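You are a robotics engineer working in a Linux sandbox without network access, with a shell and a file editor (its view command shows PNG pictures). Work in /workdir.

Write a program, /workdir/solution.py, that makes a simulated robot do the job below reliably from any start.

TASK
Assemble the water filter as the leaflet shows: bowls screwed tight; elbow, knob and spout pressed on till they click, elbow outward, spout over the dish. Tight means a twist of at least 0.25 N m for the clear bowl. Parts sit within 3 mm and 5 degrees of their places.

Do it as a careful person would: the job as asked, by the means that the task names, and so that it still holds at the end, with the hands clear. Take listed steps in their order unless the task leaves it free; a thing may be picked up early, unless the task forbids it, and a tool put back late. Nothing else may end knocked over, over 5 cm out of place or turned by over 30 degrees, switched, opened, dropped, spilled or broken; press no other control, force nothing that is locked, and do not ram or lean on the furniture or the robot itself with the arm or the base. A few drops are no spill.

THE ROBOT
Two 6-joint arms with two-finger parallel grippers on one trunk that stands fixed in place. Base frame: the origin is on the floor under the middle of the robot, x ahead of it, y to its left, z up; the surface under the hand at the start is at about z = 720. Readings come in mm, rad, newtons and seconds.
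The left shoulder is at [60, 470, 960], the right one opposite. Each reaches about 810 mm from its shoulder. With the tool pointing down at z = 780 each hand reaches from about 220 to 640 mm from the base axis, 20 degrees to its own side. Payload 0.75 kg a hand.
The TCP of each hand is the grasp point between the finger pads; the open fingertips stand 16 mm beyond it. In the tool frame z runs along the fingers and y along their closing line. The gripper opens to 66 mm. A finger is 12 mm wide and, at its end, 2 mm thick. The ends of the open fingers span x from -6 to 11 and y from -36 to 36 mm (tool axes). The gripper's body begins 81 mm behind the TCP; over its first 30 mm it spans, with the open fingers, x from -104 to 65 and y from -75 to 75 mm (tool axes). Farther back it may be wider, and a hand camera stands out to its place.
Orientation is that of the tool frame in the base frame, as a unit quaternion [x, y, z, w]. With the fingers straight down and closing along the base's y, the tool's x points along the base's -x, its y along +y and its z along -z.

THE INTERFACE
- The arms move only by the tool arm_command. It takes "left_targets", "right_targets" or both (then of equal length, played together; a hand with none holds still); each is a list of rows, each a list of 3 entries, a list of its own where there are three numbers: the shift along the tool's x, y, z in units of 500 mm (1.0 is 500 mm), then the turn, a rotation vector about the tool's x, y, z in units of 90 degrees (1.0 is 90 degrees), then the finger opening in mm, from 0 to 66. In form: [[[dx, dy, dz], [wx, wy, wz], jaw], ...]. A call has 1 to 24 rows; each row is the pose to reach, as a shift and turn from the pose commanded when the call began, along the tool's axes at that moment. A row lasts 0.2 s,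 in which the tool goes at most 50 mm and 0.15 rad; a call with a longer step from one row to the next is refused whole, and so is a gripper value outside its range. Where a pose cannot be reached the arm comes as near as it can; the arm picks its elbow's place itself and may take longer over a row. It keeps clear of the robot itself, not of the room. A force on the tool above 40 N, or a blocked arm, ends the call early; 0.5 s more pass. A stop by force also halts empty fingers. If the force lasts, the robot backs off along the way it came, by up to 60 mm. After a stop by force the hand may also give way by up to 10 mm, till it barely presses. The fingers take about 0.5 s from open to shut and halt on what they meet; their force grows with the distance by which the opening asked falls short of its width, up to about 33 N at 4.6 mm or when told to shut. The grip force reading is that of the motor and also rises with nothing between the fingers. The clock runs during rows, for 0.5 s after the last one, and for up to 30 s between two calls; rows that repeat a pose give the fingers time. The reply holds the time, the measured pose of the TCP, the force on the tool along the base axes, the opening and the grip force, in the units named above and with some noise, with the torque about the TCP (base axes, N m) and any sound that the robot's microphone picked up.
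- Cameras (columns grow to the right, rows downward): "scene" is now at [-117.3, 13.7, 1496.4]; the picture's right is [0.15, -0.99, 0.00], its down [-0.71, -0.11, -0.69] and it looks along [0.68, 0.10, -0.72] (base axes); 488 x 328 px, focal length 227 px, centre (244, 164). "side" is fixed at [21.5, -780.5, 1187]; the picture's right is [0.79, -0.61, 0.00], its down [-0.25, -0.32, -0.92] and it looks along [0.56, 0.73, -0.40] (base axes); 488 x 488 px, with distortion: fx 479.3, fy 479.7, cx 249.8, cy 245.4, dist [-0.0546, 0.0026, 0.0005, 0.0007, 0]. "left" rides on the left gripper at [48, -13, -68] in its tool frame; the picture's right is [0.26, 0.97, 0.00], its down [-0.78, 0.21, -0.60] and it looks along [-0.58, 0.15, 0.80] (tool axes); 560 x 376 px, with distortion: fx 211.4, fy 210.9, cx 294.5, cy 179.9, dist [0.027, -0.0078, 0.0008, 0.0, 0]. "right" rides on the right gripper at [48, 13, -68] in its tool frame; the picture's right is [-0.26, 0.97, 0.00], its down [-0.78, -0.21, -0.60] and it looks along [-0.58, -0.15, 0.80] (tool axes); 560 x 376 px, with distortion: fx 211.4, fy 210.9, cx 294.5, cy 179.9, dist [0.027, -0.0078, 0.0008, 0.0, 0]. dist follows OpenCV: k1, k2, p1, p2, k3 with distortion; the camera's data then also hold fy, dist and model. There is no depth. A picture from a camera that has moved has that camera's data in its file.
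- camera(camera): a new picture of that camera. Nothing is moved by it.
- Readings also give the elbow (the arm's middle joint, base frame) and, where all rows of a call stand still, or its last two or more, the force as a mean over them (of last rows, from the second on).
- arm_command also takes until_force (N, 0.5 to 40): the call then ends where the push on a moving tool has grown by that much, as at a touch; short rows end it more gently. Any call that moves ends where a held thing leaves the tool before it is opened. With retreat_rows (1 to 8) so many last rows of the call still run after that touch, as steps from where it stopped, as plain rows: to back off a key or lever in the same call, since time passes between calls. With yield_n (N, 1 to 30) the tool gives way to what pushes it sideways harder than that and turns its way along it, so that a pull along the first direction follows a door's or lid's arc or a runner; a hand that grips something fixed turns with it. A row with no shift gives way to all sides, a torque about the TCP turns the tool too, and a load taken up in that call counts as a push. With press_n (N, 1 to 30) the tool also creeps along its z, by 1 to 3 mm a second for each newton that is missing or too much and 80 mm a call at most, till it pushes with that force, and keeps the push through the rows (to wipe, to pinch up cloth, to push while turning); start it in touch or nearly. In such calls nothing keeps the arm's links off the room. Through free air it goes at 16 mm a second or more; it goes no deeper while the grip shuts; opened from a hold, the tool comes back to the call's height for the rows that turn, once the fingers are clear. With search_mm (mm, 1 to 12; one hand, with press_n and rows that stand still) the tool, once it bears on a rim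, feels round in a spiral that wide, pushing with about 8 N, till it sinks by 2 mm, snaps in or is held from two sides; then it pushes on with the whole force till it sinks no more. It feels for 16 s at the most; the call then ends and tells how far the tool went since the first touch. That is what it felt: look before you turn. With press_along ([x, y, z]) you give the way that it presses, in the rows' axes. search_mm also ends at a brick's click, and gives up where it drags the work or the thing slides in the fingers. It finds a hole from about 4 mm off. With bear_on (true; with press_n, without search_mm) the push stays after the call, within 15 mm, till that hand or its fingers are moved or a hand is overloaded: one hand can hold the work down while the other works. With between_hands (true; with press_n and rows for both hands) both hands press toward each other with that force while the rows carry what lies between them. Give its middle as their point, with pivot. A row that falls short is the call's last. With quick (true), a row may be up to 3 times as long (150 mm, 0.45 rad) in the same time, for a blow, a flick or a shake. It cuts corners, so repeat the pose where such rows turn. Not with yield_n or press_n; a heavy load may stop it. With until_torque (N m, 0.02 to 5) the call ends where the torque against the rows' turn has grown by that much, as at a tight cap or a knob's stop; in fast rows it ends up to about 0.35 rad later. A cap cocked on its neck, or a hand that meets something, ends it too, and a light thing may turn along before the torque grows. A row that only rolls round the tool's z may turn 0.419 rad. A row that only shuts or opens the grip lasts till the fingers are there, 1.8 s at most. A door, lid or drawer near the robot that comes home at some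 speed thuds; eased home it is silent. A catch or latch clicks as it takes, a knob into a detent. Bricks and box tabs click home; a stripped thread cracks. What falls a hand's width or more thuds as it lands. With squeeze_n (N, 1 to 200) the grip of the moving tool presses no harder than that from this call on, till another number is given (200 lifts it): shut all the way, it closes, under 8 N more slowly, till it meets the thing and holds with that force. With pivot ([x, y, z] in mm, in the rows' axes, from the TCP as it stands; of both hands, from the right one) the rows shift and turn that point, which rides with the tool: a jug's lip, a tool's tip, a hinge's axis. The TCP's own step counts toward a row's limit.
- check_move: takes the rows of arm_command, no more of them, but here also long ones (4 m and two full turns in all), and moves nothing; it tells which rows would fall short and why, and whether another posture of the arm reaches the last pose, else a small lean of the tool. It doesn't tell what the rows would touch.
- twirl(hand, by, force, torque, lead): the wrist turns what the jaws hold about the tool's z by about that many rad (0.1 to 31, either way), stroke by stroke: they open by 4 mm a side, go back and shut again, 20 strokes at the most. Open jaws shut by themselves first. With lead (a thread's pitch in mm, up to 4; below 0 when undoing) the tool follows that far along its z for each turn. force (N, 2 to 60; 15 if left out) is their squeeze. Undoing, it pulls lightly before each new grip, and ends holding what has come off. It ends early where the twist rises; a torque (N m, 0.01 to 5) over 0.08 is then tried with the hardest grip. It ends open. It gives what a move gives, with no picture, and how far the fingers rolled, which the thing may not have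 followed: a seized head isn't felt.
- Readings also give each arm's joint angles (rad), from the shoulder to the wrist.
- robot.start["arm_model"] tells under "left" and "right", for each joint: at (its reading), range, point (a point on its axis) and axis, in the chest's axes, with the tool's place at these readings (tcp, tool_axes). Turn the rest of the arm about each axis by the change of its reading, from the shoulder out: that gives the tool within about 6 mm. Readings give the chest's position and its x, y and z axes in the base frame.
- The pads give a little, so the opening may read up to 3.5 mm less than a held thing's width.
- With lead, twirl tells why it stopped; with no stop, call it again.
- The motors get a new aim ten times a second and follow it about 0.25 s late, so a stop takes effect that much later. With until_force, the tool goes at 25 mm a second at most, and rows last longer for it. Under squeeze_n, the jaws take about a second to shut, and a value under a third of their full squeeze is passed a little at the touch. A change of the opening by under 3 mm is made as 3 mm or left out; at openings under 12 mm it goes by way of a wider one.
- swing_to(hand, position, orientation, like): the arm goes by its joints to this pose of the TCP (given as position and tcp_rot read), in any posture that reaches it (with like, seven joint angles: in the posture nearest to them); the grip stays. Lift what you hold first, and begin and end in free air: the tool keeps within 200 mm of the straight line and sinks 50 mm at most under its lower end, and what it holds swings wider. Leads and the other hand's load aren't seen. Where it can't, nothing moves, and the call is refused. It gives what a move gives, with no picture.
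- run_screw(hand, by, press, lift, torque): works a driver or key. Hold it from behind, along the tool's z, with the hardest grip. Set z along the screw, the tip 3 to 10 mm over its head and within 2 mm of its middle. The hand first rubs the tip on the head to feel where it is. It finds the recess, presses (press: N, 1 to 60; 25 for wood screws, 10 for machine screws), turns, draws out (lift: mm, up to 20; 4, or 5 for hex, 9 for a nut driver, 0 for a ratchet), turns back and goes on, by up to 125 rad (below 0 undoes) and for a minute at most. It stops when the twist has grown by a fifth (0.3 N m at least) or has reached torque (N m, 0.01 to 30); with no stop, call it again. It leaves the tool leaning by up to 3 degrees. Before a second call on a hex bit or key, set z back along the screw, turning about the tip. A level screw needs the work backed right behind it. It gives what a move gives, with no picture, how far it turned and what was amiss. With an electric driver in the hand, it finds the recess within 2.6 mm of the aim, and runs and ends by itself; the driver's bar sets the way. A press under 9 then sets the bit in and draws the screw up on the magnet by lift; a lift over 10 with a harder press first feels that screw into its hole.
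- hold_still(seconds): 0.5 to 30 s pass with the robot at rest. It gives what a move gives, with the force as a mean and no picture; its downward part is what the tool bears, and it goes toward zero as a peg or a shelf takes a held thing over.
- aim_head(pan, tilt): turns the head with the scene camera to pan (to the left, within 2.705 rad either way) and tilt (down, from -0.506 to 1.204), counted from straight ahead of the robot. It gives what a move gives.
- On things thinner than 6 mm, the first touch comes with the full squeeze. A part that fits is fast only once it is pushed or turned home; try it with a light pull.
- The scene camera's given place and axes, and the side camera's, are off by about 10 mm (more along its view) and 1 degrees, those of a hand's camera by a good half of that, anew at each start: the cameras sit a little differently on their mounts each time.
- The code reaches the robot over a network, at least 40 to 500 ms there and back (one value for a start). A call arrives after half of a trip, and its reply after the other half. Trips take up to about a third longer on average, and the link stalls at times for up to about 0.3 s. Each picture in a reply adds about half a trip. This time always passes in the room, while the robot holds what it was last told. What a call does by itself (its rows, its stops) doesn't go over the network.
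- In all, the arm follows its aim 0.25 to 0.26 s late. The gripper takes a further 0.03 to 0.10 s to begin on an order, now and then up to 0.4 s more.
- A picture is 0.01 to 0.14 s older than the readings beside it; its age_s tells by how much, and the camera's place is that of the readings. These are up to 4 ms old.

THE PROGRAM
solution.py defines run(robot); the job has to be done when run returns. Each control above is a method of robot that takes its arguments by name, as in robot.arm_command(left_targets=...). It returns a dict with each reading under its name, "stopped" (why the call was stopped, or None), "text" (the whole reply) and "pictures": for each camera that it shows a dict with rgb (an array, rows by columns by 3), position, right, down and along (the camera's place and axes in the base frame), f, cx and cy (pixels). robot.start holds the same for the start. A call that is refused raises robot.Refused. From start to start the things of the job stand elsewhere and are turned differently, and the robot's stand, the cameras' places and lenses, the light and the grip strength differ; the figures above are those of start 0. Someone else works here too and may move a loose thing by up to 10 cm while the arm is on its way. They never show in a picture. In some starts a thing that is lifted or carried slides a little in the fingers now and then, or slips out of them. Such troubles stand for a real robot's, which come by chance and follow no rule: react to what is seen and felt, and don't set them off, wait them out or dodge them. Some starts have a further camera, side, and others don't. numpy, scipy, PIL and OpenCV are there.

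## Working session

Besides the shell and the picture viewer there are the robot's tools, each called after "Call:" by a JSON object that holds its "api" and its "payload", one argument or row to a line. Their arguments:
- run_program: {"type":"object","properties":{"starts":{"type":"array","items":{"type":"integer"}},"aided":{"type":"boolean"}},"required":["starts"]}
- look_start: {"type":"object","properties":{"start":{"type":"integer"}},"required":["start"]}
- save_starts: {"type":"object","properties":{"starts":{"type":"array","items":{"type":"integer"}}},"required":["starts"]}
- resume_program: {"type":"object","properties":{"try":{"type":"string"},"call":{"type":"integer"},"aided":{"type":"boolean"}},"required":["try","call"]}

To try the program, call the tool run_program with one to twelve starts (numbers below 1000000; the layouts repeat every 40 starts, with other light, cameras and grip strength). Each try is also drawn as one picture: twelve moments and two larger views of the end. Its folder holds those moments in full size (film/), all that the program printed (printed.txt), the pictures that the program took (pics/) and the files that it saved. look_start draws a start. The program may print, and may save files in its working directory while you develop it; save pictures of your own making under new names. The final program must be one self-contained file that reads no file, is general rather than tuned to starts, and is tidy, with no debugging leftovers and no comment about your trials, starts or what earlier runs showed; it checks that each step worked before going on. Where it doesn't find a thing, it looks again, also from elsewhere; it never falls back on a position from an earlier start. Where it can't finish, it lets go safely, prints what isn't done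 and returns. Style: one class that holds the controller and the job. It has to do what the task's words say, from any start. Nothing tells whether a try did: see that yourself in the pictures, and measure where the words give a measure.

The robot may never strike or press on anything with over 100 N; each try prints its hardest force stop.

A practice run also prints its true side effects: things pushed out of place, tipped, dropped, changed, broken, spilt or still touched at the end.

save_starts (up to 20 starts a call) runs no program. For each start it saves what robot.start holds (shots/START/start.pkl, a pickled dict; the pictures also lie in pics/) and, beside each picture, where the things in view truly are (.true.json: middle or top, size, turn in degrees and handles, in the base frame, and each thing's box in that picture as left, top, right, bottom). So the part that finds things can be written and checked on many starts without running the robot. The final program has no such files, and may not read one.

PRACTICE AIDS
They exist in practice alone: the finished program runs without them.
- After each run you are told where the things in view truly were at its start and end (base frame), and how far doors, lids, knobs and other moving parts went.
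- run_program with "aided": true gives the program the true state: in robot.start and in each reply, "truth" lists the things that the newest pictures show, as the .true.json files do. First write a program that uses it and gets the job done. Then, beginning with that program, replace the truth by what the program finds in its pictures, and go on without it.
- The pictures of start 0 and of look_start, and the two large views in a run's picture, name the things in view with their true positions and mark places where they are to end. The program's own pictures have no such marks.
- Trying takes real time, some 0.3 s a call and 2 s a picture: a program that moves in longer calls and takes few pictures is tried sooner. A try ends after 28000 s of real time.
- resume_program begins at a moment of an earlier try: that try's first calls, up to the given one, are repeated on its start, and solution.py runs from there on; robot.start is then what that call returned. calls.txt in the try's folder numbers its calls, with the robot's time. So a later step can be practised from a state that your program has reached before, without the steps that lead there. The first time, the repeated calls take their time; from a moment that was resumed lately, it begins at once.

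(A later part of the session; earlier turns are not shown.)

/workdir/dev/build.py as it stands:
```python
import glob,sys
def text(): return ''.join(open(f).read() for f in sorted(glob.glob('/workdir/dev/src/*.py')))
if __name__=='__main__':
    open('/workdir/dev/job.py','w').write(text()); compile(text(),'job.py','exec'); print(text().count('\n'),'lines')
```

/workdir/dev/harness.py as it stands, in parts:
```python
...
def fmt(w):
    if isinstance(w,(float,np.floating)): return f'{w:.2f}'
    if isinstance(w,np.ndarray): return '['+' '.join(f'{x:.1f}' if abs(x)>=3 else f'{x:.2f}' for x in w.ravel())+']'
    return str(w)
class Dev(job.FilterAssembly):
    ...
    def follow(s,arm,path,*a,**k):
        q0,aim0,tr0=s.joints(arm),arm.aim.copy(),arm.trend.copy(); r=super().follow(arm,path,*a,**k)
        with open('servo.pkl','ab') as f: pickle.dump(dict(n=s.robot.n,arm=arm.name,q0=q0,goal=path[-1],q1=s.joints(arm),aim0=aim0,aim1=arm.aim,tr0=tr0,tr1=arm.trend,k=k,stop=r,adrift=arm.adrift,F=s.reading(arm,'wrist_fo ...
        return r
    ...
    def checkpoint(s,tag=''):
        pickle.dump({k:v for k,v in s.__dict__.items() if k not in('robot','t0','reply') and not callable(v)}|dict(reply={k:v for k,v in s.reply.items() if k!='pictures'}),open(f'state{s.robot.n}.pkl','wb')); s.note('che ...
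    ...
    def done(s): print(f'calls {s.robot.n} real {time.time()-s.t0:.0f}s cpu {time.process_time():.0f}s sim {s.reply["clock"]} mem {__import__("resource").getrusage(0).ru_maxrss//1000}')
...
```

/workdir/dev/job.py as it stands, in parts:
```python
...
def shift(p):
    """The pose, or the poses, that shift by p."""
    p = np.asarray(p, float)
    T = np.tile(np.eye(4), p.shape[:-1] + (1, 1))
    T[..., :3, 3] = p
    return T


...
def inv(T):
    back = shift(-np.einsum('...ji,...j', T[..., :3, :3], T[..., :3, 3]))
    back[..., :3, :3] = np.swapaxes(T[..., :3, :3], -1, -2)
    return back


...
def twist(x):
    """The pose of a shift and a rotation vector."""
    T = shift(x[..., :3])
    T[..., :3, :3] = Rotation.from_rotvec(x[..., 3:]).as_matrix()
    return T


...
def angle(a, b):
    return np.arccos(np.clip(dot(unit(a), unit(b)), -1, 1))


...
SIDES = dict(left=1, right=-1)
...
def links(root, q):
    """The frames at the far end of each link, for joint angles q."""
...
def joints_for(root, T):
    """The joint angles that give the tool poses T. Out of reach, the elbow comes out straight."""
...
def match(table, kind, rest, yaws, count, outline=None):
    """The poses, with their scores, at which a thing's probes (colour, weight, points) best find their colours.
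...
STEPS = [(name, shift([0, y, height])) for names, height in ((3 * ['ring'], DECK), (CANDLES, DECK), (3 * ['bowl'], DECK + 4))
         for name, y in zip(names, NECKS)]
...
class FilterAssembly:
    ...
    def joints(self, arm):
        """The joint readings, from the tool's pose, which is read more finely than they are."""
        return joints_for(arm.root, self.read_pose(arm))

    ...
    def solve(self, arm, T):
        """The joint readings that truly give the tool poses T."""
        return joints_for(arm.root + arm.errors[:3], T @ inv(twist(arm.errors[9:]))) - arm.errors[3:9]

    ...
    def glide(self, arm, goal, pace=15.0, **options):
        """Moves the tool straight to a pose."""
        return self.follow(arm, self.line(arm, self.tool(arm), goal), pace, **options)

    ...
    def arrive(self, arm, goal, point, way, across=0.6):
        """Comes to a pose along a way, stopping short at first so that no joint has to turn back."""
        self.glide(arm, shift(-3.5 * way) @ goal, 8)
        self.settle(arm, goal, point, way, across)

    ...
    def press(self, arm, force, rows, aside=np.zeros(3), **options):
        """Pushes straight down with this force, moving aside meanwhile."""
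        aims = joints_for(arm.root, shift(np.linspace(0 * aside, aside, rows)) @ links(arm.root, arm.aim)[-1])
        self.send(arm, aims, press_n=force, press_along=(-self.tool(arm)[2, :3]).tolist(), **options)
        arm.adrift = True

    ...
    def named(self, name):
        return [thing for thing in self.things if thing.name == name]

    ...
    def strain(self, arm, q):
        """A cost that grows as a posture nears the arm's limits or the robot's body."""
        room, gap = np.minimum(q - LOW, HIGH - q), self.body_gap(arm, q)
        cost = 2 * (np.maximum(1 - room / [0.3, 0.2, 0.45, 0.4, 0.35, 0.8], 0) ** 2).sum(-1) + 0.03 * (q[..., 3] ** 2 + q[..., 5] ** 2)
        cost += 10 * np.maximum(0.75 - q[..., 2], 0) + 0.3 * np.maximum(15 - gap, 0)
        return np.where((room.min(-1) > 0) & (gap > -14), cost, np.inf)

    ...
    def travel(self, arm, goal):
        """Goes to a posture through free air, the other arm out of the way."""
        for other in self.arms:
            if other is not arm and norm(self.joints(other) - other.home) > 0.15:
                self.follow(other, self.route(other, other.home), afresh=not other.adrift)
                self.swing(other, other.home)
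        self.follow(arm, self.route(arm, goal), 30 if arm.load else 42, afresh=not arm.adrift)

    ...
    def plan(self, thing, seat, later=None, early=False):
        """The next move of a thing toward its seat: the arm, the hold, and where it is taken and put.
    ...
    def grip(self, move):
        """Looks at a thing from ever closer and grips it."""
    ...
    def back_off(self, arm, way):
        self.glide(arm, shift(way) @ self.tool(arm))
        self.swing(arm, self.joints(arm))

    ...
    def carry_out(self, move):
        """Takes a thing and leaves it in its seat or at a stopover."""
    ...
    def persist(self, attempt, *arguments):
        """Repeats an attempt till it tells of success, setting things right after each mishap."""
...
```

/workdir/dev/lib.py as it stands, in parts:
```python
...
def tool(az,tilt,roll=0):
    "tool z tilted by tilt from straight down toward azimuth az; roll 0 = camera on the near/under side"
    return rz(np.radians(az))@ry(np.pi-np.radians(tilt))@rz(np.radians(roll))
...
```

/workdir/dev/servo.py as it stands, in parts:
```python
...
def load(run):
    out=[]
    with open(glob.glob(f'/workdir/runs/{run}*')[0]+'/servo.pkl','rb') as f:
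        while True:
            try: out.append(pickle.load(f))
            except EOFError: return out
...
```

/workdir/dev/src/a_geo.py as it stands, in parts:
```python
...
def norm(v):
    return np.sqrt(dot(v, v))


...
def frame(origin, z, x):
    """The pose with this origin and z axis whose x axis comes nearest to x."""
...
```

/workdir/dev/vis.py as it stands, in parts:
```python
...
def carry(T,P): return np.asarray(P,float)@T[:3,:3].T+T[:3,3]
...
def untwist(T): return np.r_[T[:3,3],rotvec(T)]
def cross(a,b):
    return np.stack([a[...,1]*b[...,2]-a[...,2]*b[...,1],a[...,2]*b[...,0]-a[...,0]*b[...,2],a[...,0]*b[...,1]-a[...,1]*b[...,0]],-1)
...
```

```bash
cd /workdir && cat > tmp/l2.py <<'EOF'
import sys,glob,re,pickle; sys.path.insert(0,'/workdir/dev')
from job import *
np.set_printoptions(precision=1,suppress=True,linewidth=200)
def calls(r):
    out={}
    for l in open(r+'/calls_dev.txt'):
        m=re.match(r'#(\d+) (\w+) (.*?) :: (.*)',l)
        if m: out[int(m[1])]=(m[2],m[3],m[4])
    return out
def servo(r):
    out={}
    with open(r+'/servo.pkl','rb') as f:
        while True:
            try: d=pickle.load(f); out[d['n']]=d
            except EOFError: return out
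def pose(txt,side):
    g=lambda k:np.array(eval(re.search(side+'_'+k+r': ([^|]*)',txt)[1]))
    return twist(np.r_[g('position'),Rotation.from_quat(g('tcp_rot')).as_rotvec()]),g('wrist_force')
if __name__=='__main__':
  for r in sorted(sum([glob.glob(f'/workdir/runs/{p}') for p in sys.argv[2:]],[])):
    L=open(r+'/log.txt').read().split('\n'); C=calls(r); S=servo(r)
    for i,l in enumerate(L):
        m=re.match(r'#(\d+) lowered (\w+) \[(.*?)\] \[(.*?)\] (.*)',l)
        if m and 'settled' in L[i-1] and re.match(sys.argv[1],m[2]):
            n=int(m[1]); v=np.array(m[3].split(),float)
            if n-1 not in S: continue
            d=S[n-1]; side=d['arm']; root=np.array([60,470*SIDES[side],960.])
            T1,F=pose(C[n][2],side); q0=d['q1']; q1=joints_for(root,T1); T0=links(root,q0)[-1]
            dz=T1[2,3]-T0[2,3]; qe=joints_for(root,shift([0,0,dz])@T0)
            print(r[-3:],m[2][:3],f'{np.hypot(*v[:2]):4.1f}/{v[2]:4.0f} dz {dz:5.1f} tilt {np.degrees(angle(T0[:3,2],-Z)):3.0f}','want',(qe-q0)*1e3,'err',(q1-qe)*1e3,'lag',(d['aim1']-q0)*1e3,f'{F[2]:.0f}')
EOF
python3 tmp/l2.py 'sed|car|cer' '046_*'
```

```text
210 sed  1.5/   9 dz -20.7 tilt   4 want [  0.   23.4  27.6  -0.5 -51.    2.2] err [-2.  -4.2  7.9  0.6 -5.7 -4.5] lag [ -4.  -11.6   1.8  -4.8  -4.1  -6.1] 1
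210 car  5.8/  23 dz  -4.1 tilt  17 want [ 0.   4.3  5.7  1.  -9.7 -2.9] err [ -0.6   3.8  -3.9   9.5 -18.   -5.9] lag [ -2.6  -9.7 -17.6   6.3  -1.6  -2.6] 6
210 car  4.4/  23 dz  -3.7 tilt  15 want [ 0.   3.8  5.3  0.8 -8.9 -2.2] err [  0.7  -4.5  11.6   9.8 -24.3  -1.8] lag [  2.4 -16.5  -2.8   3.6  -1.4   0.3] 5
210 cer  2.1/  22 dz  -7.4 tilt  47 want [  0.   12.    2.5   9.9  -9.2 -15. ] err [-0.7  7.4 -9.3 13.   3.8 -3.6] lag [ -5.4  -7.6 -16.    9.9  -0.3  -5.7] 5
211 sed  5.3/  15 dz -11.5 tilt  18 want [ -0.   12.   16.6  -3.2 -27.6   7.9] err [-4.3  5.2 -8.1 -2.9 -7.7 -1.2] lag [ -3.5 -15.9  -2.9  -3.1  -7.    4.3] 2
211 car  6.4/  29 dz  -2.3 tilt  37 want [ 0.   2.8  2.5  2.1 -4.5 -3.5] err [  0.   -1.3   9.2   7.8 -30.5 -11.1] lag [ -4.6 -39.8 -11.5   2.1   0.    7.5] 0
211 car  7.7/  21 dz  -7.6 tilt  36 want [  0.    9.2   8.1   6.7 -14.9 -11.1] err [ -0.3  10.1 -10.8  13.8 -21.7 -18. ] lag [ -3.4 -10.4 -24.3   1.2  -2.9  -4.9] 4
211 cer  3.8/  23 dz  -6.4 tilt  39 want [ -0.    9.4   5.2   2.4 -11.1  -9.7] err [ 1.3  4.4 -5.7  8.3 -4.8  2.9] lag [  5.7 -12.7 -13.5   6.2   1.8   3.6] 6
212 sed  1.4/  10 dz -19.4 tilt  51 want [  0.   35.    4.2   7.2 -23.8 -31.9] err [ 0.6  1.3 -4.3 -5.9  5.6  2.8] lag [  4.  -11.   -4.3   2.5   1.8   1.5] 2
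212 car  7.6/  26 dz  -4.0 tilt  19 want [ 0.   4.1  5.8  1.1 -9.4 -3.2] err [  0.2  -5.9  14.5   3.4 -39.6 -12.3] lag [ -5.6 -36.1  -9.9   5.4  -5.4  -6.2] 1
212 cer  1.1/  17 dz -11.3 tilt  50 want [  0.   18.6   3.1  14.9 -12.6 -23.1] err [ 1.3  2.6 -3.8  2.  -2.1  4.2] lag [  4.  -19.  -18.7  -1.2   2.6   8. ] 1
213 sed  0.7/   8 dz -20.0 tilt   4 want [  0.   27.6  22.6  -1.5 -50.1   4.2] err [ 0.8 -0.7  1.3  0.6 -2.6 -3.8] lag [  6.1 -10.1  -2.2   0.4   2.9   1.8] 0
213 car  6.0/  21 dz  -5.3 tilt  11 want [  0.    6.2   7.1  -0.8 -13.2   1.7] err [ -0.5  -0.9   4.2  -0.2 -24.4  -2.4] lag [  3.5 -11.1 -17.3  -4.5   4.6  -3.5] 7
213 cer  4.5/  23 dz  -5.8 tilt  23 want [  0.    6.6   7.3   2.5 -13.3  -4.9] err [  0.1  -7.4  18.6   3.9 -32.9  -3.6] lag [  5.6 -43.4  -8.6   0.7   3.7   4.8] 0
213 cer  4.4/  22 dz  -6.4 tilt  22 want [  0.    7.2   8.2   2.6 -14.8  -5.1] err [ -0.6  -6.   16.9   9.1 -33.4 -14.3] lag [ -0.3 -30.9  -2.4   6.2  -5.9  -8.3] 2
213 cer  7.3/  22 dz  -6.3 tilt  21 want [  0.    6.7   8.7   2.1 -14.9  -4.6] err [ -0.7   2.    1.5   8.1 -27.7   0.9] lag [  5.7 -16.1 -14.4  -3.   -0.8   7.6] 7
213 cer  4.3/  21 dz  -7.8 tilt  21 want [  0.    8.   11.4  -1.4 -19.3   2.7] err [  0.4   1.2   1.4   1.4 -19.1   3.1] lag [  0.  -10.7 -18.9  -3.    2.3   4.1] 5
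214 sed  2.0/  22 dz  -5.5 tilt  37 want [  0.    8.1   4.2   0.6 -10.3  -6.9] err [ 0.5  3.7 -7.4  2.3 -2.7  0.2] lag [  4.1 -14.4 -19.3   1.9   8.5   6.6] 7
214 car  2.4/  21 dz  -5.0 tilt   2 want [  0.    4.9   7.8   0.1 -12.6  -0.3] err [  0.3  -6.7  12.9  -2.3 -24.5   0.4] lag [  3.1 -39.6 -10.1  -1.6   3.2   3.9] 5
214 cer  4.9/  14 dz -13.5 tilt  30 want [  0.   17.3  13.7   9.6 -27.9 -16.6] err [  2.4   9.7 -16.9  -2.   -3.4  -4.3] lag [  4.5 -12.8 -19.    1.6  -2.7  -4.8] 3
215 sed  0.6/  15 dz -13.6 tilt  12 want [ -0.   15.1  18.5  -1.  -33.    6.6] err [ 0.1 -2.3  4.2 -2.  -7.6  3.4] lag [ -3.2 -12.8  -6.7  -3.5  -2.3   8.6] 1
215 car  3.5/  20 dz  -7.7 tilt  18 want [  0.    7.4  12.   -1.8 -18.5   6.2] err [ -3.1  -8.8  19.3  -7.6 -26.9  12.4] lag [ -4.1 -44.2  -3.7  -5.4   2.6   5.9] 2
215 cer  0.4/  13 dz -15.7 tilt  49 want [  0.   25.5   5.3  20.8 -18.2 -32.4] err [-0.2  0.4 -0.9 -0.6 -0.4  2.4] lag [  3.4 -14.1 -16.3   2.6   4.2   6.4] 1
216 sed  6.7/  23 dz  -5.1 tilt   3 want [  0.    7.8   5.6   0.4 -13.4  -0.9] err [  0.1   1.6  -2.5  -6.5 -25.7   0.7] lag [ -2.1 -14.7  -7.1  -6.5  -8.7   1.7] 11
216 sed  0.9/  11 dz -18.3 tilt   4 want [  0.   29.3  18.9   1.5 -48.1  -2.9] err [ 0.5  0.7 -1.1  0.8 -1.5  3.9] lag [-4.9 -8.2  1.8  7.3 -3.8 -9.2] 2
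216 car  8.0/  24 dz  -4.0 tilt   3 want [  0.    4.8   5.1   0.2 -10.   -0.6] err [  0.2  -5.9  11.4   4.  -43.4   1.1] lag [ -2.6 -41.3  -5.5   4.   -9.   -4.7] 4
216 cer  9.1/  27 dz  -3.8 tilt  11 want [ 0.   3.8  5.8  0.1 -9.6 -0.4] err [  0.6  -3.5  11.3  -2.5 -41.1   2.8] lag [ -2.1 -32.9 -14.4  -5.    0.8   5.2] 0
217 sed  4.7/  24 dz  -7.8 tilt   2 want [  0.   10.1   9.8  -0.1 -20.    0.4] err [  0.8  -5.5   9.7  -4.1 -22.6  10.7] lag [  2.7 -29.2 -11.4  -2.2   6.8   7.8] 0
217 car  2.2/  13 dz -12.3 tilt   8 want [  0.   15.3  14.9  -0.7 -30.2   1.5] err [ -1.4  -1.3   3.2   0.9 -10.4  -2.3] lag [ -2.3 -13.9  -7.4   1.2  -3.2  -7.6] 2
217 cer  3.2/  15 dz -10.4 tilt  29 want [  0.   13.8   9.8   7.2 -21.3 -12.6] err [ -0.3   5.4  -5.5  14.8  -8.1 -13.1] lag [ -3.5 -17.4  -7.5  11.8  -8.1  -9.9] 2
218 sed  4.7/  21 dz  -7.4 tilt  28 want [  0.    8.4   9.3  -4.2 -16.1   8.4] err [ -2.8  -1.3   7.3 -10.1 -20.8  11.1] lag [ -4.3 -10.8 -11.4  -8.5   3.6   7.5] 4
218 car  2.9/  16 dz -14.7 tilt  49 want [  0.   23.4   5.3  27.5 -20.4 -34.1] err [ -1.2   6.4  -6.1  23.3  -1.5 -21.4] lag [ -4.7 -16.7 -15.   18.1  -3.4 -12.1] 1
218 cer  3.2/  12 dz -14.5 tilt  10 want [  0.   22.4  15.1   1.9 -37.3  -3.3] err [ 0.4  2.1 -2.6 -2.  -9.6  3.1] lag [  7.1 -10.9  -8.2  -7.2  -7.   10. ] 2
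219 sed  2.5/  23 dz  -5.9 tilt  25 want [  0.    8.6   5.7   0.  -14.1  -2.4] err [ 1.3  2.7 -6.7 -2.2 -1.3  3.7] lag [  2.3  -8.7 -18.1  -3.4   2.8  10.6] 9
219 car  7.8/  24 dz  -4.9 tilt   1 want [ -0.    6.8   5.7  -0.1 -12.5   0.3] err [ -1.4  -4.5   8.1   0.4 -39.5  -1.1] lag [ -5.1 -36.   -8.2  -3.   -6.   -5. ] 0
219 cer  2.2/  19 dz  -9.3 tilt   7 want [  0.    9.5  13.8   0.6 -23.1  -3.1] err [  0.3  -9.2  17.4   0.1 -24.9   2.5] lag [  2.9 -29.8  -8.    3.2   4.5   3.1] -0
```

```bash
cd /workdir && cat > tmp/l3.py <<'EOF'
from l2 import *
for spec in sys.argv[1:]:
    r,name=spec.split(':'); r='/workdir/runs/046_start'+r
    L=open(r+'/log.txt').read().split('\n'); S=servo(r)
    for i,l in enumerate(L):
        m=re.match(r'#(\d+) lowered (\w+) ',l)
        if m and 'settled' in L[i-1] and m[2].startswith(name):
            n=int(m[1]); print(spec,l[:70]); ks=[k for k in sorted(S) if n-11<k<n]
            for k in ks[-8:]:
                d=S[k]; print('  ',k,'want',np.clip((d['goal']-d['q0'])*1e3,-999,999)[:5],'miss',((d['q1']-d['goal'])*1e3)[:5],'lag',((d['aim1']-d['q1'])*1e3)[:5],'tr',d['tr1'][:3])
            break
EOF
cd tmp; python3 l3.py 210:car 211:car 213:cer 216:cer 219:sed 214:sed
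```

```text
210:car #304 lowered carbon [-1.84 5.5 22.7 0.97 0.60 0.14] [0.80 -1.10 5.7] N
   294 want [  0.  -95.6 -24.7  -0.1 120.3] miss [-0.2  0.5  2.  -1.7 -5.5] lag [  2.5 -24.8 -20.1   0.9   8.8] tr [ 0.3 -1.  -1. ]
   297 want [-551.6  569.5 -999.   309.1    3.3] miss [-1.4 -5.4  7.9  1.2 -2.7] lag [ -2.6  -4.3 -30.2   1.3   4.2] tr [-1.  1. -1.]
   299 want [ -1.4   9.3 -14.7   4.9   6.7] miss [ 0.5 -0.7  2.9 -3.4 -4.5] lag [ -4.4  -3.7 -33.1   5.9   8.7] tr [-1.  1. -1.]
   300 want [-0.5  5.8  6.2  5.2 -8.9] miss [ 0.5 -0.3  8.3  1.5 -6.5] lag [ -4.9  -3.4 -20.1   4.3  11.8] tr [-1.  1.  1.]
   301 want [ 0.   1.8  0.  -1.  -3.9] miss [-2.9  7.1 -4.8  3.2 10.9] lag [ -2.  -10.6 -15.2  -0.2  -2.5] tr [-1.   1.  -0.8]
   302 want [ 0.   0.   0.   2.9 -7.7] miss [ 0.6 -2.8  6.1 -4.  -5.9] lag [ -2.6  -7.8 -21.3   6.4   3.5] tr [-0.6  0.9 -0.3]
   303 want [ 0.   0.   0.   3.2 -0.9] miss [ 0.   2.  -3.7  0.1  4.4] lag [ -2.6  -9.7 -17.6   6.3  -1.6] tr [-0.7  1.  -0.9]
211:car #242 lowered carbon [-3.2 5.6 28.7 1.35 1.03 -0.34] [0.80 -1.50 0.50] 
   233 want [-680.8  217.  -542.2  800.6 -741.1] miss [-0.2 -3.   8.5 -3.2 -1. ] lag [ -4.8  -7.4 -11.4   1.4   2.2] tr [-1.  1.  1.]
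   235 want [  0.3   3.9 -14.1  -1.8   8.1] miss [ 0.3  6.1 -2.4 -4.3  2.4] lag [ -4.4 -13.6 -16.2   3.2  -0.2] tr [-0.8  1.  -1. ]
   236 want [ -0.3   0.3   8.7   9.3 -13.1] miss [-0.5  1.1  3.8 -1.9 -2.3] lag [ -4.6 -11.9  -7.2   5.9  -1.6] tr [-1.  1.  1.]
   237 want [ 0.   2.8  0.   5.5 -3.6] miss [-0.1  1.3  1.3 -2.4  0.8] lag [ -4.5 -11.4  -8.6   8.3  -4.6] tr [-0.9  1.   0.5]
   238 want [ 0.   0.   0.   4.  -2.8] miss [0.4 3.8 2.9 0.4 1.2] lag [ -4.9 -15.2 -11.4   7.9  -5.9] tr [-0.9  0.9  0.3]
   239 want [ 0.   0.   0.   1.8 -6.6] miss [-0.2  1.7 -5.5 -4.1  3.1] lag [ -4.6 -16.9  -6.   11.9  -8.9] tr [-1.   0.7 -0.1]
   240 want [ 0.  -4.8  0.   0.4  4.1] miss [-0.7  2.8  2.   7.8  0.2] lag [ -4.  -45.4  -8.    4.1  -4.1] tr [-0.9 -1.   0.7]
   241 want [ 0.  -3.7  0.  -4.1 -0.6] miss [ 0.6 -5.6  3.4 -3.6 -4.1] lag [ -4.6 -39.8 -11.5   2.1   0. ] tr [-0.8 -1.   0.4]
213:cer #266 lowered ceramic [4.5 -0.39 23.2 -0.18 -1.27 -0.81] [-0.70 0.00 0.
   257 want [  0.  -65.2 -16.8 -16.5  69.3] miss [ 1.1  3.9 -2.2 -2.2  0.4] lag [  4.5 -42.5 -16.2   1.9  -2.1] tr [ 0.8 -1.  -1. ]
   259 want [-574.3   -2.5 -112.  -121.2 -243.5] miss [-1.6  6.2 -1.5 -5.   3.4] lag [ -4.  -15.   -2.7   1.6  -4. ] tr [-1.  1.  1.]
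   261 want [ 13.6  -1.4 -31.4 -59.2  39.7] miss [-2.2  4.7  5.3  1.1 -6.4] lag [  8.7 -30.5 -23.7  -4.1   5.3] tr [ 1.  -0.1 -1. ]
   262 want [ 2.2  1.3  2.1  1.8 -6.2] miss [-1.  -1.6 -5.8 -2.2  5.2] lag [  9.7 -18.7  -9.4   0.7  -2.8] tr [1.  0.3 0.1]
   263 want [ 0.   7.4  3.5  4.6 -5.9] miss [ 3.   6.2  1.1 -2.5  0.6] lag [  6.7 -15.4  -5.1   5.4  -3.4] tr [1. 1. 1.]
   264 want [ 0.  -4.9  0.  -3.8 -2.8] miss [ 0.7  6.9 -2.5  1.6 -0.6] lag [  6.  -47.4  -2.6  -1.8  -2.8] tr [ 1.  -1.   0.9]
   265 want [ 0.  -7.   2.8 -3.5 -0.8] miss [ 0.4 -4.   6.  -3.7 -6.6] lag [  5.6 -43.4  -8.6   0.7   3.7] tr [ 0.9 -1.   1. ]
216:cer #257 lowered ceramic [8.9 -1.86 26.8 -0.03 -2.25 -0.29] [0.50 -1.30 0.
   249 want [-728.5   30.  -152.6  -14.3  134.2] miss [ 1.4  4.5 -0.7  1.5  8.1] lag [ -5.8 -14.9  -5.8   0.4  -6.8] tr [-1.   1.   0.5]
   251 want [-1.9 -2.6 -3.1 -0.2 -6. ] miss [ 0.3  4.5  1.6 -0.5 -3.4] lag [ -6.1 -38.1 -22.3   0.7  -3.5] tr [-1.  -0.6 -1. ]
   252 want [ -0.3   0.4   7.9   0.4 -11. ] miss [ -1.9  -1.6  10.9  -0.5 -11. ] lag [ -4.2 -33.6 -13.7   1.6   7.6] tr [-1.  -0.7  1. ]
   253 want [ 0.   0.   0.   3.9 -1. ] miss [ 0.   0.6  0.6 -4.7  1.6] lag [ -4.3 -34.3 -14.3   6.5   5.5] tr [-0.9 -0.6 -0.3]
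   254 want [ 0.   0.   0.   4.5 -2.5] miss [-0.4  0.5 -1.3  6.   2.7] lag [ -3.9 -34.8 -13.    0.5   1.6] tr [-1.  -0.6 -0.3]
   255 want [ 0.   0.   0.  -3.5 -1.6] miss [-1.3  0.4 -1.6  5.   5.5] lag [ -2.6 -35.1 -11.4  -7.3  -4.6] tr [-0.9 -0.7 -0.2]
   256 want [ 0.   0.   0.  -2.3 -3.4] miss [-0.5 -2.2  3.  -2.3 -5.4] lag [ -2.1 -32.9 -14.4  -5.    0.8] tr [-0.6 -0.7 -0. ]
219:sed #206 lowered sediment [-0.88 2.31 23.0 0.35 -0.28 0.19] [-1.00 1.40 9.
   196 want [  0.  -66.1 -19.3   8.2  75.1] miss [-0.7  6.1 -3.6  2.9 -2.9] lag [ -4.8 -38.4 -10.5  -1.8  -0. ] tr [-1. -1. -1.]
   199 want [-999.  -116.7   87.9  693.5  203. ] miss [-0.5  5.8 -2.2 -1.9 -4. ] lag [ -4.7 -12.6   1.    5.4   2.6] tr [-1.  1.  1.]
   201 want [  2.  -19.2  19.3  -3.  -18.5] miss [-2.5 10.1 -3.5  3.4  1.3] lag [  3.  -40.6   4.5  -2.6  -1.9] tr [ 0.1 -1.   1. ]
   202 want [  2.5  -2.6   9.6  -3.4 -14.7] miss [-1.1 -6.4  6.9 -1.6 -3.9] lag [  6.3 -34.1  -2.3  -1.    2. ] tr [ 1. -1.  1.]
   203 want [ 0.   8.   0.   2.6 -6.3] miss [ 4.4 -7.6  7.7 -2.1 -8.3] lag [  1.9  -3.2 -10.    5.2   7.1] tr [1.  1.  0.8]
   204 want [ 0.   6.  -4.9 -3.1  3.7] miss [-0.4  3.   4.   3.1  0.6] lag [  2.3  -6.3 -22.7  -2.6   6.5] tr [ 0.4  1.  -1. ]
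   205 want [ 0.   0.  -6.6 -2.6  2.5] miss [ 0.   2.4 -4.7  0.7  3.7] lag [  2.3  -8.7 -18.1  -3.4   2.8] tr [ 0.4  1.  -1. ]
214:sed #205 lowered sediment [-0.45 -1.94 21.8 -0.25 0.37 0.12] [-3.6 2.20 7.
   196 want [-541.4  -26.3  -43.6  -36.3  926.1] miss [-1.8 -0.1  0.9 -6.3 -1.7] lag [ -2.7  -9.7 -16.6   3.2   0.6] tr [-1.  1. -1.]
   198 want [ 14.2 -32.7  24.1 -42.1 -38.3] miss [-1.3  3.8 -6.2 -2.1  2.1] lag [  6.2 -40.7   3.7  -0.1  -2.3] tr [ 1. -1.  1.]
   199 want [  1.3   3.7  11.6   2.3 -12.9] miss [ 1.2 -3.7  8.5 -3.1 -2.4] lag [  5.  -11.9  -4.7   5.8   0.1] tr [1.  0.8 1. ]
   200 want [ 0.   4.2  0.   1.3 -8.4] miss [ 0.2  6.3 -1.1 -1.   9.6] lag [  4.8 -15.8  -3.7   6.8 -10.2] tr [1.  1.  0.5]
   201 want [  0.    0.    0.    0.9 -11.2] miss [ 0.  -0.5  2.6  2.1 -7.9] lag [  4.8 -15.3  -6.3   4.7  -2.3] tr [1.  0.5 0.7]
   202 want [ 0.   0.   0.  -1.5  2.6] miss [ 0.2 -0.4  0.8  1.  -3.7] lag [  4.5 -14.9  -7.    1.7   2. ] tr [1.  0.6 0.3]
   203 want [ 0.   0.   0.  -1.4  2.9] miss [ 0.2  0.4  3.2  1.7 -4.9] lag [  4.4 -15.3 -10.2  -1.9   6.9] tr [0.9 0.6 0.2]
   204 want [  0.    0.  -11.9  -2.8  15.6] miss [ 0.3 -0.9  3.5 -4.5 -1.6] lag [  4.1 -14.4 -19.3   1.9   8.5] tr [ 0.9  0.6 -1. ]
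```

```bash
cd /workdir
cat > solution.py <<'EOF'
import sys; sys.path.insert(0,'/workdir/dev')
from harness import *
def wrist_only(J,arm,goal,point,axis,across=0.6,tries=4):
    weights = np.r_[np.diag([3.0, 3, 0.0]) @ frame(np.zeros(3), axis, axis[[1, 2, 0]] + 0.1)[:3, :3].T @ np.eye(3, 6), 50 * np.eye(3, 6, 3)]
    def error(q):
        T = J.tool(arm, q)
        return np.concatenate([carry(goal, point) - carry(T, point), untwist(goal @ inv(T))[..., 3:]], -1)
    for attempt in range(tries):
        q=J.joints(arm); miss=error(q)
        if norm(cross(miss[:3], axis)) < across * (1 + attempt / 5): break
        M = weights @ (miss - error(q + 1e-4 * np.eye(6))).T * 1e4 * np.array([0,0,0,1,1,1])
        J.follow(arm, [q + 0.85 * np.linalg.solve(M.T @ M + 400 * np.eye(6), M.T @ weights @ miss)])
@guarded
def run(robot):
    J=Dev(robot); J.persist(J.prepare); J.checkpoint('surveyed')
    thing=J.named('carbon')[0]; seat=STEPS[4][1]
    for _ in range(3):
        move=J.plan(thing,seat)
        if move.stopover is None: break
        J.carry_out(move)
    arm=move.arm; J.grip(move); J.glide(arm,shift(40*Z)@J.tool(arm)); J.checkpoint('held')
    point=arm.load.pose[:3,3]; rng=np.random.default_rng(1); R={k:[] for k in 'ABCDE'}
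    def to(goal,h,pace=4):
        T=J.tool(arm); J.glide(arm,shift(carry(goal,point)+h*Z-carry(T,point))@T,pace)
    for i in range(9):
        while True:
            goal=shift([*rng.uniform(-30,30,2),75])@move.put@shift(point)@twist(np.r_[0,0,0,rng.uniform(-.2,.2,3)])@shift(-point)
            if J.strain(arm,J.solve(arm,shift(np.outer((-20,20),Z))@goal)).max()<4: break
        for k in R:
            J.travel(arm,J.solve(arm,shift([*rng.uniform(-40,40,2),70])@goal))
            J.travel(arm,J.solve(arm,shift([*rng.uniform(-3,3,2),16])@goal))
            J.glide(arm,shift(16*Z)@goal); n=J.robot.n
            if k=='A':
                J.arrive(arm,shift(7*Z)@goal,point,-Z); J.press(arm,4,3)
            if k=='B':
                J.arrive(arm,shift(7*Z)@goal,point,-Z); to(goal,-2)
            if k=='C':
                J.arrive(arm,shift(11*Z)@goal,point,-Z,1.2); to(goal,5); wrist_only(J,arm,goal,point,Z); J.press(arm,4,3)
            if k=='D':
                J.glide(arm,shift(11*Z)@goal,4); J.glide(arm,shift(6*Z)@goal,4); wrist_only(J,arm,goal,point,Z); J.press(arm,4,3)
            if k=='E':
                J.glide(arm,shift(11*Z)@goal,4); J.glide(arm,shift(6*Z)@goal,4); wrist_only(J,arm,goal,point,Z); J.glide(arm,shift(-8*Z)@J.tool(arm),4)
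            e=carry(J.tool(arm),point)-carry(goal,point); R[k].append([np.hypot(*e[:2]),e[2],np.degrees(norm(untwist(inv(goal)@J.tool(arm))[3:])),J.robot.n-n])
            J.back_off(arm,25*Z)
    for k,v in R.items():
        v=np.array(v); print(k,'off',fmt(v[:,0].round(1)),'mean z,deg,calls',fmt(v[:,1:].mean(0)))
    J.done()
EOF
python3 dev/build.py
```

```text
1918 lines
```

Call:
{"api": "run_program", "payload": {
  "starts": [213,216,211],
  "aided": true
}}

```text
start 213: the program ran to its end; ended at 725 s after 579 calls; force stops 0; side effects: wf carbon is still touched; picture: runs/047_start213/film.png
truly, at the start (base frame, mm): red seal ring middle [311.0, 122.0, 734.0], turned -87.0 degrees; sediment candle middle [506.0, 316.0, 767.0], turned 17.0 degrees; red seal ring middle [314.0, 40.0, 734.0], turned -90.0 degrees; carbon candle middle [332.0, 357.0, 767.0], turned -40.0 degrees; red seal ring middle [316.0, -36.0, 734.0], turned -92.0 degrees; ceramic candle middle [586.0, 304.0, 767.0], turned 84.0 degrees; drip dish middle [339.0, -411.0, 732.0], turned 97.0 degrees; drip grid middle [298.0, -246.0, 727.0], turned 164.0 degrees; clear bowl middle [317.0, 218.0, 748.0], turned -122.0 degrees; clear bowl middle [436.0, 454.0, 748.0], turned -47.0 degrees; clear bowl middle [533.0, 46.0, 748.0], turned -106.0 degrees; blue inlet elbow middle [480.0, -327.0, 729.0], turned -135.0 degrees; green knob middle [278.0, -167.0, 730.0], turned 160.0 degrees; chrome spout middle [653.0, -401.0, 730.0], turned -31.0 degrees; filter base middle [425.0, 2.0, 746.0], turned -90.0 degrees; leaflet middle [693.0, 10.0, 853.0], turned -89.0 degrees
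truly, at the end (base frame, mm): red seal ring middle [311.0, 122.0, 734.0], turned -87.0 degrees; sediment candle middle [506.0, 316.0, 767.0], turned 17.0 degrees; red seal ring middle [314.0, 40.0, 734.0], turned -90.0 degrees; carbon candle middle [394.0, 42.0, 892.0], turned -179.0 degrees; red seal ring middle [316.0, -36.0, 734.0], turned -92.0 degrees; ceramic candle middle [586.0, 304.0, 767.0], turned 84.0 degrees; drip dish middle [339.0, -411.0, 732.0], turned 97.0 degrees; drip grid middle [298.0, -246.0, 727.0], turned 164.0 degrees; clear bowl middle [317.0, 218.0, 748.0], turned -122.0 degrees; clear bowl middle [436.0, 454.0, 748.0], turned -47.0 degrees; clear bowl middle [533.0, 46.0, 748.0], turned -106.0 degrees; blue inlet elbow middle [480.0, -327.0, 729.0], turned -135.0 degrees; green knob middle [278.0, -167.0, 730.0], turned 160.0 degrees; chrome spout middle [653.0, -401.0, 730.0], turned -31.0 degrees; filter base middle [425.0, 2.0, 746.0], turned -90.0 degrees; leaflet middle [693.0, 10.0, 853.0], turned -89.0 degrees
A off [0.80 2.00 0.60 3.7 1.00 1.80 3.0 5.3 1.20] mean z,deg,calls [1.92 0.57 5.4]
B off [2.90 2.80 1.50 0.70 0.70 0.50 1.50 0.60 1.00] mean z,deg,calls [-3.9 0.51 4.9]
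C off [1.10 0.60 1.70 1.60 2.50 2.80 1.60 2.40 0.80] mean z,deg,calls [-4.7 0.41 7.1]
D off [3.5 1.90 1.80 2.30 1.60 1.60 0.60 2.20 1.50] mean z,deg,calls [-3.1 0.48 5.7]
E off [1.10 2.30 1.10 1.10 1.20 0.50 1.00 1.60 0.50] mean z,deg,calls [-6.2 0.31 4.3]
calls 579 real 635s cpu 20s sim 724.8 mem 295

start 216: the program ran to its end; ended at 757 s after 578 calls; force stops 0; side effects: wf carbon is still touched; picture: runs/047_start216/film.png
truly, at the start (base frame, mm): red seal ring middle [313.0, 165.0, 734.0], turned -86.0 degrees; sediment candle middle [371.0, 345.0, 767.0], turned 82.0 degrees; red seal ring middle [314.0, 90.0, 734.0], turned -90.0 degrees; carbon candle middle [338.0, 423.0, 767.0], turned -39.0 degrees; red seal ring middle [316.0, 2.0, 734.0], turned -92.0 degrees; ceramic candle middle [628.0, 373.0, 767.0], turned 56.0 degrees; drip dish middle [443.0, -340.0, 732.0], turned 6.0 degrees; drip grid middle [358.0, -239.0, 727.0], turned -93.0 degrees; clear bowl middle [519.0, 350.0, 748.0], turned 146.0 degrees; clear bowl middle [317.0, 266.0, 748.0], turned 125.0 degrees; clear bowl middle [461.0, 547.0, 748.0], turned -130.0 degrees; blue inlet elbow middle [269.0, -311.0, 729.0], turned 53.0 degrees; green knob middle [333.0, -164.0, 730.0], turned -155.0 degrees; chrome spout middle [587.0, -295.0, 733.0], turned -112.0 degrees; filter base middle [425.0, 52.0, 746.0], turned -90.0 degrees; leaflet middle [709.0, 77.0, 853.0], turned -85.0 degrees
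truly, at the end (base frame, mm): red seal ring middle [313.0, 165.0, 734.0], turned -86.0 degrees; sediment candle middle [371.0, 345.0, 767.0], turned 82.0 degrees; red seal ring middle [314.0, 90.0, 734.0], turned -90.0 degrees; carbon candle middle [404.0, 124.0, 893.0], turned -67.0 degrees; red seal ring middle [316.0, 2.0, 734.0], turned -92.0 degrees; ceramic candle middle [628.0, 373.0, 767.0], turned 56.0 degrees; drip dish middle [443.0, -340.0, 732.0], turned 6.0 degrees; drip grid middle [358.0, -239.0, 727.0], turned -93.0 degrees; clear bowl middle [519.0, 350.0, 748.0], turned 146.0 degrees; clear bowl middle [317.0, 266.0, 748.0], turned 125.0 degrees; clear bowl middle [461.0, 547.0, 748.0], turned -130.0 degrees; blue inlet elbow middle [269.0, -311.0, 729.0], turned 53.0 degrees; green knob middle [333.0, -164.0, 730.0], turned -155.0 degrees; chrome spout middle [587.0, -295.0, 733.0], turned -112.0 degrees; filter base middle [425.0, 52.0, 746.0], turned -90.0 degrees; leaflet middle [709.0, 77.0, 853.0], turned -85.0 degrees
A off [4.6 2.90 0.40 2.50 1.60 5.7 0.50 2.30 1.20] mean z,deg,calls [0.82 0.63 5.4]
B off [0.60 0.90 1.00 0.70 1.90 0.90 1.40 0.30 0.90] mean z,deg,calls [-3.4 0.49 5.7]
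C off [4.0 1.80 3.0 3.5 5.2 3.3 1.70 2.90 1.90] mean z,deg,calls [-5.5 0.59 6.7]
D off [3.0 1.60 1.60 1.60 0.20 4.0 1.80 2.10 0.70] mean z,deg,calls [-1.86 0.47 5.1]
E off [1.60 1.70 1.00 0.90 2.70 1.40 1.30 1.20 0.90] mean z,deg,calls [-7.1 0.44 4.9]
calls 578 real 694s cpu 20s sim 756.7 mem 295

start 211: the program ran to its end; ended at 708 s after 592 calls; force stops 0; side effects: wf carbon is still touched; picture: runs/047_start211/film.png
truly, at the start (base frame, mm): red seal ring middle [361.0, 35.0, 734.0], turned -90.0 degrees; sediment candle middle [407.0, 380.0, 767.0], turned -99.0 degrees; red seal ring middle [364.0, -59.0, 734.0], turned -92.0 degrees; carbon candle middle [391.0, 293.0, 767.0], turned 98.0 degrees; red seal ring middle [364.0, -147.0, 734.0], turned -90.0 degrees; ceramic candle middle [309.0, 144.0, 767.0], turned 161.0 degrees; drip dish middle [380.0, -330.0, 732.0], turned 176.0 degrees; drip grid middle [463.0, -385.0, 727.0], turned -159.0 degrees; clear bowl middle [457.0, 195.0, 748.0], turned 149.0 degrees; clear bowl middle [569.0, 376.0, 748.0], turned -9.0 degrees; clear bowl middle [621.0, 122.0, 748.0], turned 79.0 degrees; blue inlet elbow middle [630.0, -159.0, 729.0], turned -172.0 degrees; green knob middle [597.0, -283.0, 730.0], turned -65.0 degrees; chrome spout middle [572.0, -485.0, 733.0], turned -171.0 degrees; filter base middle [475.0, -98.0, 746.0], turned -90.0 degrees
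truly, at the end (base frame, mm): red seal ring middle [361.0, 35.0, 734.0], turned -90.0 degrees; sediment candle middle [407.0, 380.0, 767.0], turned -99.0 degrees; red seal ring middle [364.0, -59.0, 734.0], turned -92.0 degrees; carbon candle middle [448.0, -21.0, 890.0], turned -100.0 degrees; red seal ring middle [364.0, -147.0, 734.0], turned -90.0 degrees; ceramic candle middle [309.0, 144.0, 767.0], turned 161.0 degrees; drip dish middle [380.0, -330.0, 732.0], turned 176.0 degrees; drip grid middle [463.0, -385.0, 727.0], turned -159.0 degrees; clear bowl middle [457.0, 195.0, 748.0], turned 149.0 degrees; clear bowl middle [569.0, 376.0, 748.0], turned -9.0 degrees; clear bowl middle [621.0, 122.0, 748.0], turned 79.0 degrees; blue inlet elbow middle [630.0, -159.0, 729.0], turned -172.0 degrees; green knob middle [597.0, -283.0, 730.0], turned -65.0 degrees; chrome spout middle [572.0, -485.0, 733.0], turned -171.0 degrees; filter base middle [475.0, -98.0, 746.0], turned -90.0 degrees; leaflet middle [780.0, -71.0, 853.0], turned -93.0 degrees
A off [3.5 1.40 1.90 0.10 0.40 1.70 1.20 2.80 1.20] mean z,deg,calls [1.37 0.35 5.1]
B off [0.30 1.60 0.40 1.60 1.10 1.10 1.80 0.80 1.70] mean z,deg,calls [-2.82 0.44 6.2]
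C off [1.40 1.20 0.30 1.60 1.30 2.30 1.50 1.10 0.80] mean z,deg,calls [-2.40 0.44 7.7]
D off [2.30 0.10 1.00 3.6 1.00 1.00 2.00 0.10 1.20] mean z,deg,calls [-2.63 0.38 5.1]
E off [1.30 2.90 0.40 1.80 1.20 0.90 0.30 1.20 3.2] mean z,deg,calls [-4.4 0.45 5.1]
calls 592 real 624s cpu 20s sim 708.1 mem 290
```

```bash
cd /workdir; sed -n 150,323p dev/src/b_vis.py; cat tmp/ed.py
```

```text
    return values.reshape(pixels.shape[:-1] + image.shape[2:])


def find_edges(view, form, T, reach, others=()):
    """Seeks a shape's edges within reach pixels. T and the poses of others are in the camera's frame."""
    lines = contour(form, inv(T)[:3, 3])
    points, turn = carry(T, lines.points), T[:3, :3].T
    pixels = project(view, points)
    tangent, out = (project(view, points + 0.1 * v @ turn) - pixels for v in (lines.tangent, lines.out))
    normal = unit(tangent[:, ::-1] * [1, -1])
    normal *= np.sign(dot(normal, out))[:, None]
    seen = (points[:, 2] > 15) & (pixels > 3).all(1) & (pixels < np.array(view.free.shape[::-1]) - 4).all(1)
    if seen.any():
        seen &= sample(view.free, pixels) > 0
    for other, pose in others:
        seen[seen] = ~hidden(other, inv(pose)[:3, 3], carry(inv(pose), points[seen]), 1.0)
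    edges = NS(points=lines.points[seen], normal=normal[seen], at=pixels[seen], keep=lines.keep[seen],
               colour=lines.colour[seen], size=10 * norm(tangent[seen]), weight=np.zeros(seen.sum()))
    if not seen.any():
        return edges
    steps = np.arange(-reach - 2, reach + 3.0)
    probes = edges.at[:, None] + steps[:, None] * edges.normal[:, None]
    rgb, free = sample(view.rgb, probes), sample(view.free, probes) > 0
    like, slope = likeness(tone(rgb), TONES[edges.colour][:, None]), norm(rgb[:, 2:] - rgb[:, :-2])
    before, here, after = slope[:, :-2], slope[:, 1:-1], slope[:, 2:]
    leaves_colour = np.maximum(like[:, :-4], like[:, 1:-3]) - np.minimum(like[:, 4:], like[:, 3:-1])
    mirrors = edges.colour[:, None] == NAMES.index('chrome')
    score = np.clip(3 * leaves_colour, 0.3 * mirrors, 1) * np.minimum(here / 0.25, 1)
    score *= (here >= before) & (here > after) & free[:, :-4] & free[:, 4:]
    best = np.arange(len(score)), np.argmax(score * np.exp(-0.5 * (steps[2:-2] / (0.7 * reach + 0.5)) ** 2), 1)
    fine = 0.5 * (before - after)[best] / np.minimum((before - 2 * here + after)[best], -1e-6)
    edges.weight = score[best] * (score[best] > 0.1)
    edges.at = edges.at + (steps[2:-2][best[1]] + (fine + BLUR) * (edges.weight > 0))[:, None] * edges.normal
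    return edges


def misses(view, edges, T):
    """How many pixels each edge is missed by, and how a twist of the shape changes that."""
    points = carry(T, edges.points)
    pixels = project(view, points + 0.01 * np.r_[np.zeros((1, 3)), T[:3, :3].T][:, None])
    slope = 100 * dot(edges.normal, pixels[1:] - pixels[0]).T
    return dot(edges.normal, edges.at - pixels[0]), np.c_[slope, cross(edges.points, slope)]


def fit(views, form, guess, known, reaches=(12, 8, 5, 3, 2), others=(), start=None):
    """Moves a shape till its edges lie on those in the views. known is the information on the guess."""
    T, eyes = guess if start is None else start, [inv(view.pose) for view in views]
    for reach in reaches:
        found = [find_edges(view, form, eye @ T, reach, [(f, eye @ pose) for f, pose in others])
                 for view, eye in zip(views, eyes)]
        trust = np.concatenate([edges.weight * np.minimum(edges.size / 1.5, 1) for edges in found])
        if (trust > 0).sum() < 6:
            return NS(pose=T, share=0.0, count=0, merit=-np.inf, info=0 * known, edges=found, hit=trust < 0)
        for scale in (0.6, 0.3, 0.25):
            miss, J = map(np.concatenate, zip(*(misses(v, e, eye @ T) for v, e, eye in zip(views, found, eyes))))
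            weighted = J.T * trust / ((1 + (miss / (scale * reach)) ** 2) * (0.7 + 0.15 * reach)) ** 2
            T = T @ twist(np.linalg.solve(weighted @ J + known, weighted @ miss - known @ untwist(inv(guess) @ T)))
    hit = (trust > 0) & (np.abs(miss) < 1.2)
    return NS(pose=T, share=hit.mean(), count=int(hit.sum()), merit=3 * hit.sum() - 2 * len(hit), info=weighted @ J,
              edges=found, hit=hit)


def fit_arc(views, form, guess, span, others=()):
    """Fits the standing spout at the turn, within span degrees of the guess, at which its arc shows best."""
    results, known = [], belief((1, 1, 4), (1.5, 1.5, 10))
    for turn in np.arange(-span, span + 1, 2):
        result = fit(views, form, guess @ spin(2, np.radians(turn)), known, (4, 3, 2), others)
        on_arc = np.concatenate([edges.points[:, 0] > 15 for edges in result.edges])
        support = np.concatenate([edges.weight for edges in result.edges]) * result.hit
        result.merit = support[on_arc].sum() / (on_arc.sum() + 10) - 0.12 * (abs(turn) > 14)
        results.append(result)
    return max(results, key=lambda result: result.merit)


def finger_lines(width, depth):
    """For each finger its outer edge and its pad's far edge, at these depths behind the tip."""
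    depth = np.asarray(depth, float)[:, None]
    outer = [8.2, width / 2 + 2.08, 16] + depth * [0.203, 0.435, -1]
    pad = [-1.5, width / 2 - 0.07, 16] + depth * [-0.363, 0.101, -1]
    return [(side, outer * [1, side, 1], pad * [1, side, 1]) for side in (1, -1)]


def finger_shape(width):
    lines = []
    for side, outer, pad in finger_lines(width, (0, 2, 45, 55)):
        lines += [(outer[1], outer[2], X, 30, 'finger'), (pad[1], pad[3], -side * Y, 30, 'finger'),
                  (pad[0] + 6.7 * X, pad[0] + 1.7 * X, Z, 10, 'finger')]
    return shape(lines=lines)


def mask_fingers(view, mount, width):
    for side, outer, pad in finger_lines(width, np.linspace(0, 56, 5)):
        knuckle = [(x, side * (width / 2 + y), z) for x, z in ((22, -40), (30, -49), (26, -58), (20, -72), (-30, -85)) for y in (8, 25)]
        for points in (np.r_[outer, pad, outer[:1] - 2 * X], np.r_[knuckle, pad[-1:]]):
            hull = cv2.convexHull(project(view, carry(inv(mount), points)).round().astype(np.int32))
            cv2.fillConvexPoly(view.free, hull, 0)
            cv2.polylines(view.free, [hull], True, 0, 3)


# ---------------------------------------------------------------- the table as a chart

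CELL, MARGIN = 4.0, 70


def chart(views, low=(100, -760), high=(940, 720)):
    """Cells on the table, and for each how far the views agree on a colour at some height over it."""
    cells = np.stack(np.meshgrid(*map(np.arange, low, high, (CELL, CELL)), indexing='ij'), -1).astype(np.float32)

    @lru_cache(3)
    def layer(height):
        seen = []
        for view in views:
            local = carry(inv(view.pose), np.dstack([cells, np.full(cells.shape[:2], TABLE + height)])).astype(np.float32)
            pixels, far = project(view, local), norm(local)
            weight = sample(view.free, pixels) * (local[..., 2] > 0.45 * far) * (400 / np.maximum(far, 250)) ** 3
            seen.append((weight > 0.03, weight[weight > 0.03], tone(sample(view.rgb, pixels)[weight > 0.03])))
        return seen

    @lru_cache(None)
    def agreement(colour, height):
        total, count = np.zeros((2,) + cells.shape[:2], np.float32)
        for where, weight, tones in layer(height):
            total[where] += weight * likeness(tones, TONES[NAMES.index(colour)])
            count[where] += weight
        return np.pad(total / (count + 0.02), MARGIN)

    return NS(cells=cells, agreement=agreement)


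def table_top(table):
    """The outline of the green table top on a chart."""
    green = table.agreement('table', 0)[MARGIN:-MARGIN, MARGIN:-MARGIN] > 0.45
    green = cv2.morphologyEx(green.astype(np.uint8), cv2.MORPH_OPEN, np.ones((9, 9), np.uint8))
    return cv2.boxPoints(cv2.minAreaRect(table.cells[green > 0]))


def inside(outline, places):
    """How far places lie within a rectangle."""
    inward = unit(np.roll(outline, -1, 0) - outline)
    return dot(places[..., None, :2] - outline, inward).min(-1)


def match(table, kind, rest, yaws, count, outline=None):
    """The poses, with their scores, at which a thing's probes (colour, weight, points) best find their colours.

    Each eighth of a turn gives its own best places, so that a thing's look-alike turns are all tried.
    """
    rows, columns = table.cells.shape[:2]
    rest, scores = shift(-carry(rest, kind.middle) * [1, 1, 0]) @ rest, np.zeros((len(yaws), rows, columns), np.float32)
    spots = [(2 * round(z / 2) if z < 12 else 6 * round(z / 6), x, y, colour, weight / len(points))
             for colour, weight, points in kind.probes for x, y, z in carry(rest, points)]
    for height, x, y, colour, weight in sorted(spots):
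        seen = weight * table.agreement(colour, max(height, 0))
        for score, (i, j) in zip(scores, (carry(spin(2, yaws), [x, y, 0])[:, :2] / CELL + MARGIN).round().astype(int)):
            score += seen[i:i + rows, j:j + columns]
    if outline is not None:
        scores *= inside(outline, table.cells) > 5
    found = []
    for sector in np.array_split(np.arange(len(yaws)), min(8, len(yaws))):
        score, yaw = scores[sector].max(0), yaws[sector][scores[sector].argmax(0)]
        peaks = np.argwhere((score == cv2.dilate(score, np.ones((11, 11), np.uint8))) & (score > 0.15))
        for i, j in peaks[np.argsort(-score[tuple(peaks.T)])[:count]]:
            found.append((score[i, j], shift([*table.cells[i, j], TABLE]) @ spin(2, yaw[i, j]) @ rest))
    return found


def best_of(found, count):
    return sorted(found, key=lambda entry: -entry[0])[:count]


def visibility(view, points):
    """The share of the points that lie in the free part of a view."""
    local = carry(inv(view.pose), points)
    return np.mean(sample(view.free, project(view, local)) * (local[:, 2] > 0.45 * norm(local)))
def sub(f,a,b,n=1):
    p='/workdir/dev/src/'+f+('' if f.endswith('.py') else '.py'); s=open(p).read(); assert s.count(a)>=1,(f,a); assert n!=1 or s.count(a)==1,('many',f,a); open(p,'w').write(s.replace(a,b))
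```

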